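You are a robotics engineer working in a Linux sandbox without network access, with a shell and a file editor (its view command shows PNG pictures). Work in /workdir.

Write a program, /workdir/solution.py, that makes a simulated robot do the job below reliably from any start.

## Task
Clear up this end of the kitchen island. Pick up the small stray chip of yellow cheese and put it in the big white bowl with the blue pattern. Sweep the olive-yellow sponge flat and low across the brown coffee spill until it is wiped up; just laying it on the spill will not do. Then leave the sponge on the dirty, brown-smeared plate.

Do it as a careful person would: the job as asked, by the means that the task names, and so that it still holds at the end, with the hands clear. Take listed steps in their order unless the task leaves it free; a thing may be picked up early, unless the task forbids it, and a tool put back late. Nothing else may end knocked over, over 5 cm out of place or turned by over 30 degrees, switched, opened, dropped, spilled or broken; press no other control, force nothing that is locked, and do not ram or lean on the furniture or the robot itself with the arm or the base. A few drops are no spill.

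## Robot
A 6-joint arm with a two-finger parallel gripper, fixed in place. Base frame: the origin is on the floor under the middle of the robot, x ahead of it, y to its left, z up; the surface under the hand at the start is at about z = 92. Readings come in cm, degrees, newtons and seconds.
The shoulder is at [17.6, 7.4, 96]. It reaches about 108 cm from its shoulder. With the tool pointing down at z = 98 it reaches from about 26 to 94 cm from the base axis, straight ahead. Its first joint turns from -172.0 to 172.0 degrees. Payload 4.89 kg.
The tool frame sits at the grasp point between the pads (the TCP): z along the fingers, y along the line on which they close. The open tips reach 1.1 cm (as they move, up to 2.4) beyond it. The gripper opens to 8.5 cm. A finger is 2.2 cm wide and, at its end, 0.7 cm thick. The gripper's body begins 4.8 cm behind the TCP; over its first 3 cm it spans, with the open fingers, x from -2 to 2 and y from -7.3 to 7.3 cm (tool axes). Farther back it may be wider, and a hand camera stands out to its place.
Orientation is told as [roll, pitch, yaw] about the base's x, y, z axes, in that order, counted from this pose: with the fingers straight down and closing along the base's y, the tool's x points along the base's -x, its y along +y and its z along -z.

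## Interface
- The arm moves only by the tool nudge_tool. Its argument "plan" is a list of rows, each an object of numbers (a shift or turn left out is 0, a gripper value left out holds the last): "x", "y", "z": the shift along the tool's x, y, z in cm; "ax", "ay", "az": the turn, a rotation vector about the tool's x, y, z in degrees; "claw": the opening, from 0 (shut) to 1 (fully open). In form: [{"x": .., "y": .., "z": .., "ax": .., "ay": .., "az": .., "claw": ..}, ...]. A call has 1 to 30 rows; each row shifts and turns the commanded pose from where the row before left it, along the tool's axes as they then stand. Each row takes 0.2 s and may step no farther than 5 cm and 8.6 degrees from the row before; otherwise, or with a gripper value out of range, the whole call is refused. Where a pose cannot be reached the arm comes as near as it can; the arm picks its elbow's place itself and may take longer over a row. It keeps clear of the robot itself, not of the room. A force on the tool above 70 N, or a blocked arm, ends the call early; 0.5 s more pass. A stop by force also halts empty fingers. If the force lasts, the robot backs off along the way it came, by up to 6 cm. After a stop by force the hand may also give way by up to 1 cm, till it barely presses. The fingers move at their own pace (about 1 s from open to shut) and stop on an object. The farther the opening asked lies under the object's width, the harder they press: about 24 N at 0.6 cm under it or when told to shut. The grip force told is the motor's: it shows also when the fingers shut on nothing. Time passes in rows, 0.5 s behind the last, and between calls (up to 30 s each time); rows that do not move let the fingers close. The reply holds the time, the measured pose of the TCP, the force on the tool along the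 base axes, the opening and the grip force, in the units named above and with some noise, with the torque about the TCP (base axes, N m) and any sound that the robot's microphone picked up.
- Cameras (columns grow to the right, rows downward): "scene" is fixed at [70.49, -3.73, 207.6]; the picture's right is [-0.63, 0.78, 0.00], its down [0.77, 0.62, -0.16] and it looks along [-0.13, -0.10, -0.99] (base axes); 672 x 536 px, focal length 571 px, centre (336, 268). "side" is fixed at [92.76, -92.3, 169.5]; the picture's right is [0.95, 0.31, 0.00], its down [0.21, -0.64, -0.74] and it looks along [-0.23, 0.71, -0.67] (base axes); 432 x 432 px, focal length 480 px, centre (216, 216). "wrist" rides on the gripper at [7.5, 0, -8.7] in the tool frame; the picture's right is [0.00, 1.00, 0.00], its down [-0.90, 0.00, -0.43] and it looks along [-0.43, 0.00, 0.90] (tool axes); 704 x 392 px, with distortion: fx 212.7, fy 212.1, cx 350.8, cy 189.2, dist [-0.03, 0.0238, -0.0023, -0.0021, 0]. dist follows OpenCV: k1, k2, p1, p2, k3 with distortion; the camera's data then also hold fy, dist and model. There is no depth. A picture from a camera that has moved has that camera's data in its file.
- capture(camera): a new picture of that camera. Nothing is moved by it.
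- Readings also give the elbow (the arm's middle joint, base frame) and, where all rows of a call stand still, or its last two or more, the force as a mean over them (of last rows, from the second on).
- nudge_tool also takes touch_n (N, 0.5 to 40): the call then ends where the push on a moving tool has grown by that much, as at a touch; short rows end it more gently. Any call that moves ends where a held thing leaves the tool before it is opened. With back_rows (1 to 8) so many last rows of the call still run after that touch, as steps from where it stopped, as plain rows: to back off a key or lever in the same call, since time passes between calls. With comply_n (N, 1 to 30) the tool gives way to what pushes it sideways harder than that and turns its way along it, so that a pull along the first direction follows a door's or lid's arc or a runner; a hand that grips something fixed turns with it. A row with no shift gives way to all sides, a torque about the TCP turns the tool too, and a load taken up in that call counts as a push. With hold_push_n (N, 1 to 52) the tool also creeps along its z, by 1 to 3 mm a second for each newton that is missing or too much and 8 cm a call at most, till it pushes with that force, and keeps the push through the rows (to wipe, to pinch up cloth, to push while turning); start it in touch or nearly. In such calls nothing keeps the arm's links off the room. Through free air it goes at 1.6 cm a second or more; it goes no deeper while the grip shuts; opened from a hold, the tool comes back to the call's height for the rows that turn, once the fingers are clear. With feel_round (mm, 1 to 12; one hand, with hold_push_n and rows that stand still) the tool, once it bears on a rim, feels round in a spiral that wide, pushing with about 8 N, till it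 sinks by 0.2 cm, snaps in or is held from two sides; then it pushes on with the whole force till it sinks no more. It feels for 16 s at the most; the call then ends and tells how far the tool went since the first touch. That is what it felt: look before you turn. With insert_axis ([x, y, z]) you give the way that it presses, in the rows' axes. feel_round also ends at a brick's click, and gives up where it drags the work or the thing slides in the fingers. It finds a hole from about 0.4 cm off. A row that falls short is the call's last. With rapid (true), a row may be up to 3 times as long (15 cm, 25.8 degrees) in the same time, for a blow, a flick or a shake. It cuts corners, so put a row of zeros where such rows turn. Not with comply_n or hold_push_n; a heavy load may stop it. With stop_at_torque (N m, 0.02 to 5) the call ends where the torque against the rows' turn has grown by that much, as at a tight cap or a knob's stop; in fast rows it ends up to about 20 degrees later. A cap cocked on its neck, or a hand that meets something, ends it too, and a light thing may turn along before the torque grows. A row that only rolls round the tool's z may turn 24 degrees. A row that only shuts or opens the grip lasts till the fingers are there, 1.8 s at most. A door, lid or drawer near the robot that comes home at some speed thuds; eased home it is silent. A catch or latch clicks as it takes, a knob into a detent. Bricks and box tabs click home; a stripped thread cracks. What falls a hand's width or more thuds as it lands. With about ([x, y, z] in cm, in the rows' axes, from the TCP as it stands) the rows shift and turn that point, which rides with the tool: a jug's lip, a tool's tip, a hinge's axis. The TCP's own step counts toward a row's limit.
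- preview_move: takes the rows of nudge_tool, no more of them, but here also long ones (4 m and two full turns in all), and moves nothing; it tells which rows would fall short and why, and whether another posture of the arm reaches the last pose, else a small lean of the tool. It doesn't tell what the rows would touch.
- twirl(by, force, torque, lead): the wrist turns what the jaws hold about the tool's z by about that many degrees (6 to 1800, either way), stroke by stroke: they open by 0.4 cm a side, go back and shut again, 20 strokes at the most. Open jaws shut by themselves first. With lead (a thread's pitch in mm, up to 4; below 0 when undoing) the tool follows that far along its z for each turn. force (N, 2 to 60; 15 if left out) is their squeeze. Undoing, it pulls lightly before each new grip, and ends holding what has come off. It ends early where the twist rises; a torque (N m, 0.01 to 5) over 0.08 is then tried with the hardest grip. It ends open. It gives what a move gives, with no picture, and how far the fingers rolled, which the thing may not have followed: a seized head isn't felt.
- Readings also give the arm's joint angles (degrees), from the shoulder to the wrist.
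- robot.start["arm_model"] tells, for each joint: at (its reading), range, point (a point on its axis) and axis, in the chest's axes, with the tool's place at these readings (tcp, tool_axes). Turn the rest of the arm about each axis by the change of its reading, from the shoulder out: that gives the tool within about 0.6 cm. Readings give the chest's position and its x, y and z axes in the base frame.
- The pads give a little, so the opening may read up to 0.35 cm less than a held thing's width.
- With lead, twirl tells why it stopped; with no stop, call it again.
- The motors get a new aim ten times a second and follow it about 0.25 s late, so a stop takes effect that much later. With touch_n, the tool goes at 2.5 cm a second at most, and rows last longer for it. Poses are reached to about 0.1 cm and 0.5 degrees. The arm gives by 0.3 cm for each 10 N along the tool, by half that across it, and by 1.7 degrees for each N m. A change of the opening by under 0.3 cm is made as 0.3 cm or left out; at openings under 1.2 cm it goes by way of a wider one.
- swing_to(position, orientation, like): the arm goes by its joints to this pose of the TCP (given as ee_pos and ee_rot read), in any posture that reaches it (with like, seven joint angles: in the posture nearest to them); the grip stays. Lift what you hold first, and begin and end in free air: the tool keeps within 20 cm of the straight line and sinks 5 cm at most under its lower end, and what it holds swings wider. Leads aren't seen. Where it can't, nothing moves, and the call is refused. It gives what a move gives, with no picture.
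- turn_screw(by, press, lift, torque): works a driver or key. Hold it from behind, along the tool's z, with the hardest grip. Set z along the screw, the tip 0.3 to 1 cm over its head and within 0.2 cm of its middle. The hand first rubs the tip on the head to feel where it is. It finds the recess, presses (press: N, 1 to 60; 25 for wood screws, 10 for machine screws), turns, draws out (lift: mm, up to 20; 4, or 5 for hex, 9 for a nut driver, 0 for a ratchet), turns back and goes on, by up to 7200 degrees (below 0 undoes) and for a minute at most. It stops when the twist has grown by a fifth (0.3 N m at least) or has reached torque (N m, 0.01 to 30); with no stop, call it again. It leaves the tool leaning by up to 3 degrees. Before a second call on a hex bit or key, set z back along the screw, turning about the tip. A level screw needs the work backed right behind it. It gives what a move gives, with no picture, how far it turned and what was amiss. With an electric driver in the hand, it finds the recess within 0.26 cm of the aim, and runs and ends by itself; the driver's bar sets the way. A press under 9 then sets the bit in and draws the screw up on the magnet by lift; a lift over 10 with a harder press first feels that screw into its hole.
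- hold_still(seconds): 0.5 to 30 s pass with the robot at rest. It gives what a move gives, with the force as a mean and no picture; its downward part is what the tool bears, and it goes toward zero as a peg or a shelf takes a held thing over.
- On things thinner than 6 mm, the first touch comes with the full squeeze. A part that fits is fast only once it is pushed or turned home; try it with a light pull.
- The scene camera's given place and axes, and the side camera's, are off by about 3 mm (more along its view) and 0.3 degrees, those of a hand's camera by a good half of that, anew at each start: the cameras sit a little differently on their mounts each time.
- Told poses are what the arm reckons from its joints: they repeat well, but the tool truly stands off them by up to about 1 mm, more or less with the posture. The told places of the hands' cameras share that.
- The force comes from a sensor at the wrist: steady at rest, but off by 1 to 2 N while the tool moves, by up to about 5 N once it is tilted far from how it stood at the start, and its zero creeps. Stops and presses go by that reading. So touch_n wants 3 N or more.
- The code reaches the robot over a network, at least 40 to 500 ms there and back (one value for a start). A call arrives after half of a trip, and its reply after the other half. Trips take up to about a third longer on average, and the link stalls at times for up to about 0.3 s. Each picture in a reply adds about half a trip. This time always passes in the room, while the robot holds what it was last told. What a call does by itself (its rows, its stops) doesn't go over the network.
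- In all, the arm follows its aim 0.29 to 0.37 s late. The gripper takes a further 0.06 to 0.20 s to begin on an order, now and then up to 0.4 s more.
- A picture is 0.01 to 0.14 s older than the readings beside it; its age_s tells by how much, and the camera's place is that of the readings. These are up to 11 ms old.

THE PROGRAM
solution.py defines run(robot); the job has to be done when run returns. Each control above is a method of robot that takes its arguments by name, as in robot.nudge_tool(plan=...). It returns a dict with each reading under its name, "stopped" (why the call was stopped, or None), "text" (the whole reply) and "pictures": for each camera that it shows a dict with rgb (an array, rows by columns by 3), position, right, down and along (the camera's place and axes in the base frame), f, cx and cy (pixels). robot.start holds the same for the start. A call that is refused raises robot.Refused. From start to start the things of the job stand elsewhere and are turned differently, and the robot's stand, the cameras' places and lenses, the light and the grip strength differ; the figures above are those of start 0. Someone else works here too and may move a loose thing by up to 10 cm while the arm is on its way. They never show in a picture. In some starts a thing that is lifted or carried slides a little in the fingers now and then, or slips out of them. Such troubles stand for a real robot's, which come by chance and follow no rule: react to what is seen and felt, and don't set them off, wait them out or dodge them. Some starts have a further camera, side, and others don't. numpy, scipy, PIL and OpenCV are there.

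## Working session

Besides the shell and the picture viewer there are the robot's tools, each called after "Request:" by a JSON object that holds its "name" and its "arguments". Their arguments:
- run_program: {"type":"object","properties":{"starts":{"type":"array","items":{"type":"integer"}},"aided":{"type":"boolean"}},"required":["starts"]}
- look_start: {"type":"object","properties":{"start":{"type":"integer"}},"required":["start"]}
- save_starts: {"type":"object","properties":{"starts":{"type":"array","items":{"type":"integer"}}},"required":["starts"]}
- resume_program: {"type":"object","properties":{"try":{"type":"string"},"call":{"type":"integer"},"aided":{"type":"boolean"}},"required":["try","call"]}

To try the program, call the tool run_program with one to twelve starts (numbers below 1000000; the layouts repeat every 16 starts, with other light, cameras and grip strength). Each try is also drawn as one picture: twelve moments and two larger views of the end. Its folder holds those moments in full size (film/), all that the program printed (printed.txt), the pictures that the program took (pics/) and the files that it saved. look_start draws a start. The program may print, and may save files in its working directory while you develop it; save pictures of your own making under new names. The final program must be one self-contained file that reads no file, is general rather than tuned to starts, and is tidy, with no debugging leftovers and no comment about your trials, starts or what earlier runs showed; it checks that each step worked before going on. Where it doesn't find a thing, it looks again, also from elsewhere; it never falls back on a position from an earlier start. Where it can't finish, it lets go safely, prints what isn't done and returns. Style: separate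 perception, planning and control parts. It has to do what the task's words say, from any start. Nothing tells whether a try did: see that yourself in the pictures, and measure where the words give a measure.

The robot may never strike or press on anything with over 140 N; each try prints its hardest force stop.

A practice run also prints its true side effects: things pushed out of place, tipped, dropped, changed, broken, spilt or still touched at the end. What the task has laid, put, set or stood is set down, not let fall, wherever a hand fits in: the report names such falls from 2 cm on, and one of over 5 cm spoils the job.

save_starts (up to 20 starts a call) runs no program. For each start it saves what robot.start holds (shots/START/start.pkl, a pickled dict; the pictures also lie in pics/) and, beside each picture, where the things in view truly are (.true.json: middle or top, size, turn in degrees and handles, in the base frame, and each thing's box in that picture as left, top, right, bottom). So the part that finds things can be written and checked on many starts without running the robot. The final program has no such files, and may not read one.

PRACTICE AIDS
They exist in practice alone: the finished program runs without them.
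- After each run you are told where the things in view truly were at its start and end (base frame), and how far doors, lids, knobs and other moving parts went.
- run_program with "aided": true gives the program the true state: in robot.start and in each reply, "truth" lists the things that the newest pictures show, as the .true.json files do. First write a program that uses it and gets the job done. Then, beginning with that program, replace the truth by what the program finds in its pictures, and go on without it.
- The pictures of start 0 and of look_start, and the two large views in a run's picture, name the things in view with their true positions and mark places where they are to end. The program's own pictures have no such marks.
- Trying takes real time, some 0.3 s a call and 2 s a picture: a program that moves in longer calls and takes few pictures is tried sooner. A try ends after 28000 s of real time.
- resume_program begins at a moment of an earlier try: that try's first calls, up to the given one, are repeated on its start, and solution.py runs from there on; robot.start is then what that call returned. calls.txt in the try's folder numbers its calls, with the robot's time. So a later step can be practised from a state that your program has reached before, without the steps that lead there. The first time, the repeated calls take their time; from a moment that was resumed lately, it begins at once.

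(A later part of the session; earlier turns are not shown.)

```bash
cd /workdir && ls && cat dev/build.sh && wc -l dev/*.py && cat dev/p1_head.py dev/p2_perception.py
```

```text
__pycache__
dev
dev_old1
pics
runs
shots
solution.py
start0
tmp
#!/bin/bash
# usage: build.sh final | dev USE_TRUTH VERBOSE NO_SIDE [extra]
cd /workdir
cat dev/p1_head.py dev/p2_perception.py dev/p3_planning.py dev/p4_control.py > solution.py
if [ "$1" = dev ]; then echo "USE_TRUTH, VERBOSE, NO_SIDE = $2, $3, $4" >> solution.py; cat dev/harness.py >> solution.py; [ -n "$5" ] && cat "$5" >> solution.py; fi
python3 -m py_compile solution.py
   54 dev/base.py
   70 dev/harness.py
   70 dev/p1_head.py
  307 dev/p2_perception.py
  292 dev/p3_planning.py
  482 dev/p4_control.py
 1275 total
"""Clears the island: cheese into the bowl, spill wiped up, sponge onto the plate.

Lengths are in cm, angles in degrees and forces in newtons; places are in the base frame.
"""
from dataclasses import dataclass, replace
from functools import lru_cache
from itertools import product

import cv2
import numpy as np
from scipy.spatial.transform import Rotation

COUNTER_Z = 92.0
UP = np.array([0.0, 0.0, 1.0])


@dataclass(frozen=True)
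class Block:
    """A yellow block: its sides, longest first, and its colour against the counter's."""
    size: tuple
    brightness: float
    yellowness: float


@dataclass(frozen=True)
class Crockery:
    """A round dish: the height of its inside over the counter, from its middle to its edge."""
    radii: tuple
    heights: tuple

    @property
    def radius(self):
        return self.radii[-1]

    @property
    def rim_z(self):
        return COUNTER_Z + self.heights[-1]

    def surface_z(self, distance):
        """The height of the inside at this distance from the middle; beyond it, the rim's."""
        return COUNTER_Z + np.interp(distance, self.radii, self.heights)


CHEESE = Block(size=(2.6, 2.4, 2.0), brightness=0.03, yellowness=0.30)
SPONGE = Block(size=(8.6, 5.6, 3.2), brightness=-0.17, yellowness=0.25)
BOWL = Crockery(radii=(4.6, 9.1, 10.1, 11.3, 12.0), heights=(0.6, 4.3, 6.4, 8.7, 8.7))
PLATE = Crockery(radii=(6.1, 8.1, 10.0), heights=(0.9, 1.6, 2.0))
DISHES = {"bowl": BOWL, "plate": PLATE}
BLOCKS = {"sponge": SPONGE, "cheese": CHEESE}


def heading(angle):
    """The level unit vector(s) at this angle from the base's x axis."""
    angle = np.radians(angle)
    return np.stack([np.cos(angle), np.sin(angle)], axis=-1)


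def bearing(vector):
    return float(np.degrees(np.arctan2(vector[1], vector[0])))


def length(vectors):
    return np.linalg.norm(vectors, axis=-1)


def at_height(xy, z):
    xy = np.asarray(xy, float)[..., :2]
    return np.concatenate([xy, np.full(xy.shape[:-1] + (1,), float(z))], axis=-1)


# ------------------------------------------------------------------------------------------
# Perception
# ------------------------------------------------------------------------------------------

WORK_RANGE = (28.0, 125.0)
CIRCLE = heading(np.arange(0, 360, 7.5))
BURNT_OUT = 248     # a colour this bright may be brighter than it reads


@dataclass(frozen=True)
class Sighting:
    """Where a thing was seen; of two sightings the one with less doubt counts."""
    xy: np.ndarray
    doubt: float
    yaw: float = 0.0            # of a block's long side
    size: tuple = None          # a block's length, width and height as it lies
    outline: np.ndarray = None  # of a spill


@dataclass(frozen=True)
class Zone:
    """The part of the counter in which a thing is looked for."""
    middle: np.ndarray
    radius: float

    def holds(self, xy):
        return in_work_range(xy) & (length(xy - self.middle) < self.radius)


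def surest(sightings):
    return min(filter(None, sightings), key=lambda seen: seen.doubt, default=None)


def in_work_range(xy):
    distance = length(xy)
    return (distance > WORK_RANGE[0]) & (distance < WORK_RANGE[1])


class View:
    """A picture with its geometry, and its colours measured against the counter's.

    The three tones are log ratios, zero on the bare counter: brightness, red over green and
    green over blue. So the light and the camera's colour cast drop out.
    """

    def __init__(self, picture):
        self.origin = np.array(picture["position"], float)
        self.axes = np.array([picture[key] for key in ("right", "down", "along")], float)
        self.focal = np.array([picture["f"], picture.get("fy", picture["f"])], float)
        self.centre = np.array([picture["cx"], picture["cy"]], float) - 0.5
        self.lens = np.array(picture.get("dist", np.zeros(5)), float)
        smooth = cv2.GaussianBlur(np.asarray(picture["rgb"], np.float32), (0, 0), 0.7)
        red, green, blue = cv2.split(np.log(smooth + 6.0))
        self.tones = np.dstack([green, red - green, green - blue])
        burnt = smooth[..., :2] > BURNT_OUT
        self.tones -= self._counter_tones(burnt[..., 0])
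        ratios = self.tones[..., 1:]
        ratios[burnt] = np.maximum(ratios[burnt], 0.0)

    def _counter_tones(self, burnt):
        steps = np.arange(-WORK_RANGE[1], WORK_RANGE[1], 1.5)
        grid = np.stack(np.meshgrid(steps, steps), axis=-1)
        spots = self._pixels_of(grid[in_work_range(grid)], COUNTER_Z)
        if len(spots[0]) < 50:
            spots = np.nonzero(np.ones_like(burnt))
        tones = self.tones[spots]
        bright = tones[:, 0] >= np.percentile(tones[:, 0], 90) - 0.45
        sound = bright & ~burnt[spots]
        return np.median(tones[sound if sound.sum() > 0.2 * bright.sum() else bright], axis=0)

    def _distort(self, ideal):
        k1, k2, p1, p2, k3 = self.lens[:5]
        x, y = ideal[..., 0], ideal[..., 1]
        r2 = x * x + y * y
        gain = 1 + r2 * (k1 + r2 * (k2 + r2 * k3))
        return np.stack([x * gain + 2 * p1 * x * y + p2 * (r2 + 2 * x * x),
                         y * gain + p1 * (r2 + 2 * y * y) + 2 * p2 * x * y], axis=-1)

    def project(self, points):
        """The pixels of these points, and which of them lie in the picture."""
        local = (points - self.origin) @ self.axes.T
        ideal = np.clip(local[..., :2] / np.maximum(local[..., 2:], 1e-3), -4, 4)
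        pixels = self._distort(ideal) * self.focal + self.centre
        limit = np.array(self.tones.shape[1::-1]) - 1
        return pixels, (local[..., 2] > 0) & np.all((pixels >= 0) & (pixels <= limit), axis=-1)

    def on_plane(self, pixels, z):
        """Where the pixels' rays meet the level plane at z (far away, if they don't)."""
        seen = (np.asarray(pixels, float) - self.centre) / self.focal
        ideal = seen.copy()
        for _ in range(20):
            ideal += 0.5 * (seen - self._distort(ideal))
        rays = at_height(ideal, 1.0) @ self.axes
        scale = (self.origin[2] - z) / np.maximum(-rays[..., 2:], 1e-3)
        return self.origin[:2] + rays[..., :2] * scale

    def _pixels_of(self, xy, z):
        pixels, inside = self.project(at_height(xy, z))
        columns, rows = np.round(pixels[inside]).astype(int).T
        return rows, columns

    def tones_at(self, xy, z):
        """The tones of those of the places that lie in the picture."""
        return self.tones[self._pixels_of(xy, z)]

    def pixel_size(self, xy):
        """How much of the counter a pixel covers there."""
        offset = at_height(xy, COUNTER_Z) - self.origin
        return float(length(offset) ** 2 / abs(offset[2]) / self.focal[0])

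    def from_above(self, corner, shape, step, z):
        """The tones on the plane at z as a map, rows along y, and where the map is valid."""
        columns, rows = np.meshgrid(np.arange(shape[1]), np.arange(shape[0]))
        pixels, inside = self.project(at_height(np.dstack([columns, rows]) * step + corner, z))
        return cv2.remap(self.tones, pixels.astype(np.float32), None, cv2.INTER_LINEAR,
                         borderMode=cv2.BORDER_REPLICATE), inside


def is_counter(tones):
    return (tones[..., 0] > -0.65) & (np.abs(tones[..., 1:]).max(axis=-1) < 0.13)


def is_yellow(tones, least=0.13):
    bright, red, yellow = np.moveaxis(tones, -1, 0)
    return (yellow - red > least) & (yellow > 0.17) & (red < 0.24) & (bright > -1.3)


def is_coffee(tones):
    bright, red, yellow = np.moveaxis(tones, -1, 0)
    return (red > 0.24) & (yellow > 0.3) & (bright < -0.3) & (bright > -1.9)


def is_brownish(tones):
    """Coffee, even as a thin film."""
    bright, red, yellow = np.moveaxis(tones, -1, 0)
    return (red > 0.15) & (yellow > 0.2) & (bright < -0.15)


def is_pale(tones):
    """Counter or crockery, in light or shade."""
    return (tones[..., 0] > -0.9) & ~is_yellow(tones) & ~is_coffee(tones)


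def share(flags):
    return float(np.mean(flags)) if len(flags) else 0.0


def blobs(mask, least_pixels):
    """The convex outline in pixels, and the pixel count, of each patch of the mask."""
    contours, _ = cv2.findContours(mask.astype(np.uint8), cv2.RETR_EXTERNAL,
                                   cv2.CHAIN_APPROX_SIMPLE)
    corners = 0.4 * np.array([[1, 1], [1, -1], [-1, 1], [-1, -1]])
    for contour in contours:
        count = cv2.contourArea(contour) + cv2.arcLength(contour, True) / 2 + 1
        if count >= least_pixels:
            hull = cv2.convexHull((contour + corners).reshape(-1, 2).astype(np.float32))
            yield hull[:, 0], count / cv2.contourArea(hull)


def fit_block(view, hull, size, floor_z, with_sides):
    """The place and turn at which a block of this size, or its top, best fills the outline."""
    outline = view.on_plane(hull, floor_z + size[2])
    middle = (outline.max(axis=0) + outline.min(axis=0)) / 2
    yaws = np.arange(0.0, 180.0, 1.5)
    signs = np.array([[1, 1], [1, -1], [-1, 1], [-1, -1]]) / 2
    corners = (middle + signs[:, :1] * size[0] * heading(yaws)[:, None]
               + signs[:, 1:] * size[1] * heading(yaws + 90)[:, None])
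    if with_sides:
        shrink = 1 - size[2] / (view.origin[2] - floor_z)
        foot = view.origin[:2] + (corners - view.origin[:2]) * shrink
        corners = np.concatenate([corners, foot], axis=1)
    excess = (outline @ CIRCLE.T).max(axis=0) - (corners @ CIRCLE.T).max(axis=1)
    shifts = 2 * excess @ CIRCLE / len(CIRCLE)
    misfits = np.sqrt(np.mean((excess - shifts @ CIRCLE.T) ** 2, axis=1))
    best = np.argmin(misfits)
    return Sighting(middle + shifts[best], misfits[best], yaws[best], size)


def judge_block(view, hull, block, floor_z):
    """The sighting of the block, if this patch has its shape and colour and lies free."""
    long, wide, thin = block.size
    ways_to_lie = (block.size, (long, thin, wide), (wide, thin, long))
    fits = [fit_block(view, hull, way, floor_z, with_sides=True) for way in ways_to_lie]
    fits.append(fit_block(view, hull, block.size, floor_z, with_sides=False))
    fit = min(fits, key=lambda way: way.doubt * (1 if way.size == block.size else 1.6))
    pixel = view.pixel_size(fit.xy)
    misfit = fit.doubt / (0.07 * long + 0.7 * pixel)
    top = view.tones_at(fit.xy + CIRCLE * thin / 4, floor_z + fit.size[2])
    around = view.tones_at(fit.xy + CIRCLE * (0.7 * long + 2.0), floor_z + thin / 2)
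    if misfit > 1 or share(is_yellow(top, least=0.18)) < 0.5 or share(is_pale(around)) < 0.4:
        return None
    bright, red, yellow = np.median(top, axis=0)
    off_colour = (((bright - block.brightness) / 0.35) ** 2
                  + ((yellow - red - block.yellowness) / 0.08) ** 2)
    clutter = 1 - share(is_counter(around))
    return replace(fit, doubt=pixel * (1 + misfit + off_colour) * (1 + 3 * clutter))


def find_block(view, zone, block, floor_z):
    """The block, on any of its faces; floor_z(xy) is the height of what it may lie on.

    Where a yellowish reflection runs into it, the stricter of two masks parts them.
    """
    found = []
    for least, caution in ((0.13, 1.0), (0.2, 1.5)):
        for hull, solidity in blobs(is_yellow(view.tones, least), least_pixels=12):
            rough = view.on_plane(hull.mean(axis=0), COUNTER_Z + block.size[2])
            if solidity > 0.7 and zone.holds(rough):
                seen = judge_block(view, hull, block, floor_z(rough))
                found.append(seen and replace(seen, doubt=seen.doubt * caution))
    return surest(found)


def rim_votes(view, dish, corner, shape, step):
    """For each place of a map, how much of the dish's rim shows as an edge around it."""
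    tones, valid = view.from_above(corner, shape, step, dish.rim_z - 0.1)
    tones = cv2.GaussianBlur(tones * np.float32([1, 2, 2]), (0, 0), 0.8)
    slope = cv2.Sobel(tones, cv2.CV_32F, 1, 0) + 1j * cv2.Sobel(tones, cv2.CV_32F, 0, 1)
    edges = valid * (slope ** 2).sum(axis=2) / ((np.abs(slope) ** 2).sum(axis=2) + 0.1 ** 2)
    half = int((dish.radius + 1) / step)
    steps = np.arange(-half, half + 1) * step
    offsets = steps + 1j * steps[:, None]
    ring = np.exp(-0.5 * ((np.abs(offsets) - dish.radius + 0.1) / 0.2) ** 2)
    ring = ring / ring.sum() * np.exp(2j * np.angle(offsets))
    return sum(cv2.filter2D(np.float32(part(edges)), -1, np.float32(part(ring)),
                            borderType=cv2.BORDER_CONSTANT) for part in (np.real, np.imag))


def find_dish(view, zone, dish, looks_right):
    """The dish, by its round rim and its colour; where it is expected, less rim need show."""
    step = 0.25
    span = zone.radius + dish.radius + 1
    corner, shape = zone.middle - span, (int(2 * span / step),) * 2
    votes = rim_votes(view, dish, corner, shape, step)
    untried, found = votes.copy(), []
    for _ in range(5):
        _, score, _, peak = cv2.minMaxLoc(untried)
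        cv2.circle(untried, peak, int(4 / step), 0.0, -1)
        xy = corner + step * np.array(peak)
        if not zone.holds(xy):
            continue
        columns, rows = np.round(peak + CIRCLE * 1.5 / step).astype(int).T
        evidence = score * (score - votes[rows, columns].mean())
        inside = np.concatenate([xy + CIRCLE * dish.radius * part for part in (0.3, 0.6, 0.85)])
        tones = view.tones_at(inside, dish.rim_z)
        lit = tones[tones[:, 0] > -0.9]
        needed = 0.05 if length(xy - zone.middle) < 2.5 else 0.19
        if evidence > needed and len(lit) > 0.3 * len(inside) and looks_right(lit):
            found.append(Sighting(xy, view.pixel_size(xy) * (0.4 / evidence) ** 1.5))
    return surest(found)


def find_bowl(view, zone):
    return find_dish(view, zone, BOWL, lambda tones: share(tones[:, 1] < 0.12) > 0.7)


def find_plate(view, zone):
    def smeared(tones):
        return share((tones[:, 1] > 0.06) & is_pale(tones)) > 0.1

    return find_dish(view, zone, PLATE, smeared)


def find_spill(view, zone):
    """The brown puddle that lies on the bare counter."""
    mask = cv2.morphologyEx(is_coffee(view.tones).astype(np.uint8), cv2.MORPH_CLOSE,
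                            np.ones((3, 3), np.uint8))
    found = []
    for hull, solidity in blobs(mask, least_pixels=40):
        outline = view.on_plane(hull, COUNTER_Z).astype(np.float32)
        middle, radius = cv2.minEnclosingCircle(outline)
        xy = np.array(middle)
        compact = solidity > 0.5 and cv2.contourArea(outline) > 1.2 * radius ** 2
        if not (zone.holds(xy) and compact and 2.5 < radius < 9):
            continue
        border = xy + CIRCLE * (((outline - xy) @ CIRCLE.T).max(axis=0)[:, None] + 1.5)
        bare = np.count_nonzero(is_counter(view.tones_at(border, COUNTER_Z))) / len(border)
        if bare > 0.6:
            found.append(Sighting(xy, view.pixel_size(xy) * (10 - 9 * bare), outline=outline))
    return surest(found)


def find_stains(view, spill, dishes):
    """The spots in and around the spill that are still brown, and how much of it is in sight."""
    step = 0.2
    half = int((length(spill.outline - spill.xy).max() + 2) / step)
    steps = np.arange(-half, half + 1) * step
    offsets = np.stack(np.meshgrid(steps, steps), axis=-1)
    beyond = (offsets @ CIRCLE.T - ((spill.outline - spill.xy) @ CIRCLE.T).max(axis=0)).max(axis=2)
    spots = spill.xy + offsets
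    tones, valid = view.from_above(spots[0, 0], beyond.shape, step, COUNTER_Z)
    for middle, dish in dishes:
        valid &= length(spots - middle) > dish.radius + 1.5
    brown = valid & is_brownish(tones) & (beyond < 2)
    brown = cv2.morphologyEx(brown.astype(np.uint8), cv2.MORPH_OPEN, np.ones((2, 2), np.uint8)) > 0
    in_sight = share((brown | valid & is_pale(tones))[beyond < 0])
    return spots[brown], in_sight


def most_trusted(sightings):
    """The best of the sightings that most agree with each other."""
    def backing(seen):
        return sum(1 / other.doubt for other in sightings if length(other.xy - seen.xy) < 3)

    return max(sightings, key=lambda seen: backing(seen) + 1 / seen.doubt)
```

```bash
cd /workdir && cat dev/p3_planning.py
```

```text
# ------------------------------------------------------------------------------------------
# Planning
# ------------------------------------------------------------------------------------------

FULL_GAP = 8.5
CAMERA_OFFSET = 7.5     # along the tool's x
ELBOW_BEND = 14.0       # the least that is left at the end of the reach
ROLL_LIMIT = 172.0      # of the last joint
HOVER = 5.0             # the straight part of the way down to a grasp


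@dataclass(frozen=True)
class Pose:
    position: np.ndarray
    axes: np.ndarray    # the tool's x, y and z as columns

    def shifted(self, offset):
        return Pose(self.position + offset, self.axes)

    def backed(self, distance):
        return self.shifted(-distance * self.axes[:, 2])

    def at(self, z):
        return Pose(at_height(self.position, z), self.axes)

    def to_base(self, points):
        return self.position + points @ self.axes.T

    def to_tool(self, points):
        return (points - self.position) @ self.axes


def hand_axes(camera_side, lean=0.0):
    """Fingers down, the camera at this bearing; a lean swings the tips toward that bearing."""
    ahead = at_height(heading(camera_side), 0.0)
    cos, sin = np.cos(np.radians(lean)), np.sin(np.radians(lean))
    x, z = cos * ahead + sin * UP, sin * ahead - cos * UP
    return np.column_stack([x, np.cross(z, x), z])


class Kinematics:
    """The arm's geometry, with the elbow up.

    A posture is (swing, out, up, pitch, yaw, roll): the first joint, where the forearm ends in
    the arm's plane, and the three turns of the wrist. Whatever lies between two postures that
    the arm reaches, it reaches too.
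    """

    def __init__(self, start):
        model = start["arm_model"]
        points, axes = np.array(model["point"]), np.array(model["axis"])
        self.pivot = np.array(start["chest position"]) + points[0]
        upper, fore = (length(np.cross(points[b] - points[a], axes[1]))
                       for a, b in ((1, 3), (3, 4)))
        self.wrist = abs((points[6] - points[4]) @ axes[5])
        self.offset = (points[5] - points[0]) @ axes[1]
        self.hand = (model["tcp"] - points[5]) @ axes[6]
        self.span = np.sqrt(upper ** 2 + fore ** 2
                            + 2 * upper * fore * np.cos(np.radians(ELBOW_BEND)))
        self.easy_span = self.span - 2.0

    def bearing_of(self, xy):
        return bearing(xy[:2] - self.pivot[:2])

    def posture(self, pose):
        x, _, z = pose.axes.T
        centre = pose.position - self.hand * z - self.pivot
        swing = bearing(centre) - np.degrees(np.arcsin(min(1, self.offset / length(centre[:2]))))
        ahead, left = at_height(heading(swing), 0.0), at_height(heading(swing + 90), 0.0)
        link = np.cross(left, z) / length(np.cross(left, z))
        end = centre + self.wrist * link
        return np.array([swing, end @ ahead, end[2], bearing([-link @ ahead, -link[2]]),
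                         np.degrees(np.arccos(left @ z)),
                         bearing([link @ x, np.cross(link, x) @ z])])

    def pose(self, posture):
        swing, out, up, pitch, yaw, roll = posture
        ahead, left = at_height(heading(swing), 0.0), at_height(heading(swing + 90), 0.0)
        link = -heading(pitch) @ [ahead, UP]
        z = heading(yaw) @ [left, np.cross(link, left)]
        x = heading(roll) @ [link, np.cross(z, link)]
        centre = self.pivot + out * ahead + up * UP + self.offset * left - self.wrist * link
        return Pose(centre + self.hand * z, np.column_stack([x, np.cross(z, x), z]))

    def reaches(self, pose):
        _, out, up, _, _, roll = self.posture(pose)
        return np.hypot(out, up) <= self.span and out > 12 and abs(roll) <= ROLL_LIMIT

    def strain(self, pose):
        """How far the arm is stretched beyond an easy reach."""
        return max(length(self.posture(pose)[1:3]) - self.easy_span, 0.0)

    def drawn_in(self, pose):
        """The pose, brought toward the robot until it is in easy reach."""
        posture = self.posture(pose)
        posture[1] = min(posture[1], np.sqrt(self.easy_span ** 2 - posture[2] ** 2))
        return self.pose(posture)


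def tip_length(gap):
    """How far the fingertips reach beyond the TCP at this opening."""
    return float(np.interp(gap, (2.4, 4.0, 5.1, 6.5, 7.5, 8.5), (2.43, 2.28, 2.1, 1.8, 1.5, 1.1)))


def chain(*corners):
    """Closely spaced points on the lines from corner to corner."""
    corners = np.array(corners, float)
    return np.concatenate([np.linspace(a, b, int(length(b - a) / 0.25) + 2)
                           for a, b in zip(corners, corners[1:])])


@lru_cache
def hand_outline(gap):
    """Points on the outer edges of the hand, in the tool's axes."""
    tip, pad = tip_length(gap), gap / 2
    knuckle = 6.55 + 0.12 * (gap - 2.4)
    finger = chain((1.1, pad, tip), (1.1, pad + 0.8, tip), (1.1, pad + 0.8, tip - 3.7),
                   (1.15, pad + 3.1, tip - 4.7), (1.15, knuckle, tip - 9.0), (1.15, 3.5, -9.0))
    body = chain((2.0, 2.0, -7.0), (3.75, 1.0, -9.0), (3.75, 1.0, -20.0))
    plug = chain((-3.0, 1.3, -8.4), (-5.35, 1.3, -8.4), (-5.35, 1.3, -13.5))
    camera = chain((5.5, 2.2, -6.7), (9.5, 2.2, -6.7), (9.5, 0.0, -6.7), (9.5, 0.0, -10.7))
    half = np.concatenate([finger, body, finger * [-1, 1, 1], body * [-1, 1, 1], plug, camera])
    return np.concatenate([half, half * [1, -1, 1]])


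def block_outline(block, floor_z):
    """Points on the lower and upper edges of a block that lies at this height."""
    along, across = (heading(block.yaw + turn) * side / 2
                     for turn, side in zip((0, 90), block.size))
    corners = [block.xy + a * along + b * across
               for a, b in ((1, 1), (1, -1), (-1, -1), (-1, 1), (1, 1))]
    return np.concatenate([chain(*at_height(corners, floor_z + up)) for up in (0, block.size[2])])


class Layout(dict):
    """The newest sighting of each thing, by its name."""

    def dishes(self):
        return [(self[name].xy, dish) for name, dish in DISHES.items() if name in self]

    def floor_z(self, xy):
        """The height of what a block lies on at this place."""
        return max([COUNTER_Z] + [float(dish.surface_z(length(xy - middle)))
                                  for middle, dish in self.dishes()
                                  if length(xy - middle) < dish.radius - 1.5])

    def lies_within(self, name, dish_name, radius):
        return (name in self and dish_name in self
                and length(self[name].xy - self[dish_name].xy) < radius)

    def clearance(self, points, but):
        """The least distance of these points from the things on the counter, but for one."""
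        gaps = []
        for middle, dish in self.dishes():
            distance = length(points[:, :2] - middle)
            gaps.append(np.maximum(distance - dish.radius, points[:, 2] - dish.surface_z(distance)))
        for name in BLOCKS.keys() & self.keys() - {but}:
            block = self[name]
            sides = np.abs((points[:, :2] - block.xy) @ heading([block.yaw, block.yaw + 90]).T)
            gaps.append(np.maximum((sides - np.divide(block.size[:2], 2)).max(axis=1),
                                   points[:, 2] - self.floor_z(block.xy) - block.size[2]))
        return min((gap.min() for gap in gaps), default=np.inf)


def plan_view(kinematics, xy, z, beside=0.0):
    """The hand's camera straight over a place, or so far beside it, away from the fingers."""
    side = kinematics.bearing_of(xy) + 90
    position = at_height(xy - heading(side) * (CAMERA_OFFSET + beside), z)
    return kinematics.drawn_in(Pose(position, hand_axes(side)))


def plan_lookouts(kinematics, middle):
    """High poses from which the hand's camera sees the counter around this place."""
    ahead = kinematics.bearing_of(middle)
    return [plan_view(kinematics, kinematics.pivot[:2] + distance * heading(ahead + turn),
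                      COUNTER_Z + 36)
            for distance, turn in ((55, 0), (55, 25), (65, -15), (55, -40), (45, 10))]


@dataclass(frozen=True)
class Grip:
    """The ways in which a block may be taken, the best of each kind first."""
    shut_gap: float
    open_gaps: tuple
    tip_heights: tuple  # over what the block lies on
    turns: tuple        # of the camera's side from the block's long side
    leans: tuple


GRIPS = {
    "cheese": Grip(1.2, (5.2, 4.0), (0.35, 0.8), (0, 90, 180, 270),
                   (0, 10, -10, 20, -20, 30, -30, 40, 50)),
    "sponge": Grip(4.1, (7.4, 6.6), (1.0, 1.5, 2.0), (0, 180), (0,)),
}


def plan_grasp(kinematics, layout, name, blocked):
    """The pose and opening that take a block clear of other things, unlike the blocked poses."""
    block, grip = layout[name], GRIPS[name]
    floor_z = layout.floor_z(block.xy)
    middle = at_height(block.xy, floor_z + block.size[2] / 2)
    options = []
    for gap, height, turn, lean in product(grip.open_gaps, grip.tip_heights, grip.turns,
                                           grip.leans):
        axes = hand_axes(block.yaw + turn, lean)
        tip_z = floor_z + height + 1.1 * abs(axes[2, 0])
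        depth = tip_length(grip.shut_gap) - (middle[2] - tip_z) / -axes[2, 2]
        pose = Pose(middle - depth * axes[:, 2], axes)
        if kinematics.reaches(pose) and kinematics.reaches(pose.backed(HOVER)):
            room = layout.clearance(pose.to_base(hand_outline(gap)), but=name)
            repeats = sum(np.allclose(axes, other.axes, atol=0.1)
                          and length(pose.position - other.position) < 0.4 for other in blocked)
            cost = (abs(lean) / 60 + 1.2 * (height - grip.tip_heights[0]) + repeats
                    + 0.3 * (grip.open_gaps[0] - gap) + abs(kinematics.posture(pose)[5] - 90) / 1e3)
            options.append((cost - min(room, 1.5) - 3 * min(room, 0.4), pose, gap))
    return min(options, key=lambda option: option[0], default=(None, None, None))[1:]


def plan_topple(kinematics, layout):
    """A push along the top of a sponge that stands on edge, to lay it flat on free ground."""
    sponge = layout["sponge"]
    z = layout.floor_z(sponge.xy) + sponge.size[2] - 1.2 + tip_length(0)
    options = []
    for turn, flip in product((90, 270), (0, 180)):
        way, axes = heading(sponge.yaw + turn), hand_axes(sponge.yaw + turn + flip)
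        start, end = (Pose(at_height(sponge.xy + way * along, z), axes) for along in (-4.5, 2.5))
        if kinematics.reaches(start) and kinematics.reaches(end):
            landing = at_height([sponge.xy + way * (sponge.size[2] + 2)], COUNTER_Z)
            options.append((layout.clearance(landing, but="sponge"), start, end))
    return max(options, key=lambda option: option[0], default=(None, None, None))[1:]


def plan_into_bowl(kinematics, middle, load):
    """The poses over the bowl and in it from which the load is set down lowest.

    For a far bowl the hand leans outward, the camera on top, and reaches in over the near rim.
    """
    side = kinematics.bearing_of(middle) + 3.5
    outward = at_height(heading(side), 0.0)
    points = np.concatenate([hand_outline(CHEESE.size[1]), load])
    centre = load.mean(axis=0)

    def resting_z(offsets):
        distance = length(offsets[:, :2])
        return np.max((BOWL.surface_z(distance) - offsets[:, 2])[distance < BOWL.radius])

    options = []
    for lean in range(0, 66, 2):
        axes = hand_axes(side, lean)
        offsets = (points - centre) @ axes.T
        for short in np.arange(0.0, 9.0, 0.25):
            z = max(resting_z(offsets - (short + error) * outward) for error in (-0.3, 0.0, 0.3))
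            low = Pose(at_height(middle, z) - short * outward - axes @ centre, axes)
            high = low.shifted((BOWL.rim_z + 4.5 - z) * (UP - 0.3 * outward))
            if kinematics.reaches(low.shifted(0.5 * UP)) and kinematics.reaches(high):
                options.append((z + 0.03 * short + 0.2 * kinematics.strain(low), high, low))
    return min(options, key=lambda option: option[0], default=(None, None, None))[1:]


def plan_wipe(kinematics, layout, stains, load, start):
    """Strokes across the stains, the sponge's long edge leading, clear of the other things."""
    half_length, half_width = SPONGE.size[0] / 2, SPONGE.size[1] / 2
    points = np.concatenate([hand_outline(GRIPS["sponge"].shut_gap), load])
    z = COUNTER_Z + load[:, 2].max()
    options = []
    for side in range(0, 360, 15):
        axes = hand_axes(side)
        frame = axes[:2, :2]
        spill = stains @ frame - load.mean(axis=0)[:2]
        low, high = spill.min(axis=0), spill.max(axis=0)
        spread = max((high[0] - low[0]) / 2 + 1.8 - half_length, 0.5)
        lanes = (low[0] + high[0]) / 2 + np.linspace(-spread, spread, int(spread / 2.2) + 2)
        steps = np.arange(low[1] - half_width - 0.5, high[1] + half_width + 0.6, 0.5)
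        strokes, swept, least_room = [], np.zeros(len(spill), bool), 3.0
        for lane in lanes:
            poses = [Pose(at_height(frame @ (lane, step), z), axes) for step in steps]
            rooms = np.array([layout.clearance(pose.to_base(points), but="sponge")
                              for pose in poses])
            free = np.flatnonzero(rooms > 0.8)
            run = max(np.split(free, np.flatnonzero(np.diff(free) > 1) + 1), key=len)
            if len(run) > 4 and all(kinematics.reaches(poses[end]) for end in run[[0, -1]]):
                strokes.append((poses[run[0]], poses[run[-1]]))
                least_room = min(least_room, rooms.min())
                swept |= ((np.abs(spill[:, 0] - lane) < half_length - 0.3)
                          & (spill[:, 1] > steps[run[0]] - half_width + 0.3)
                          & (spill[:, 1] < steps[run[-1]] + half_width - 0.3))
        if strokes:
            turn = abs(kinematics.posture(strokes[0][0])[5] - kinematics.posture(start)[5])
            options.append((20 * swept.mean() + least_room - spread / 2 - turn / 90, strokes))
    return max(options, key=lambda option: option[0], default=(None, []))[1]
```

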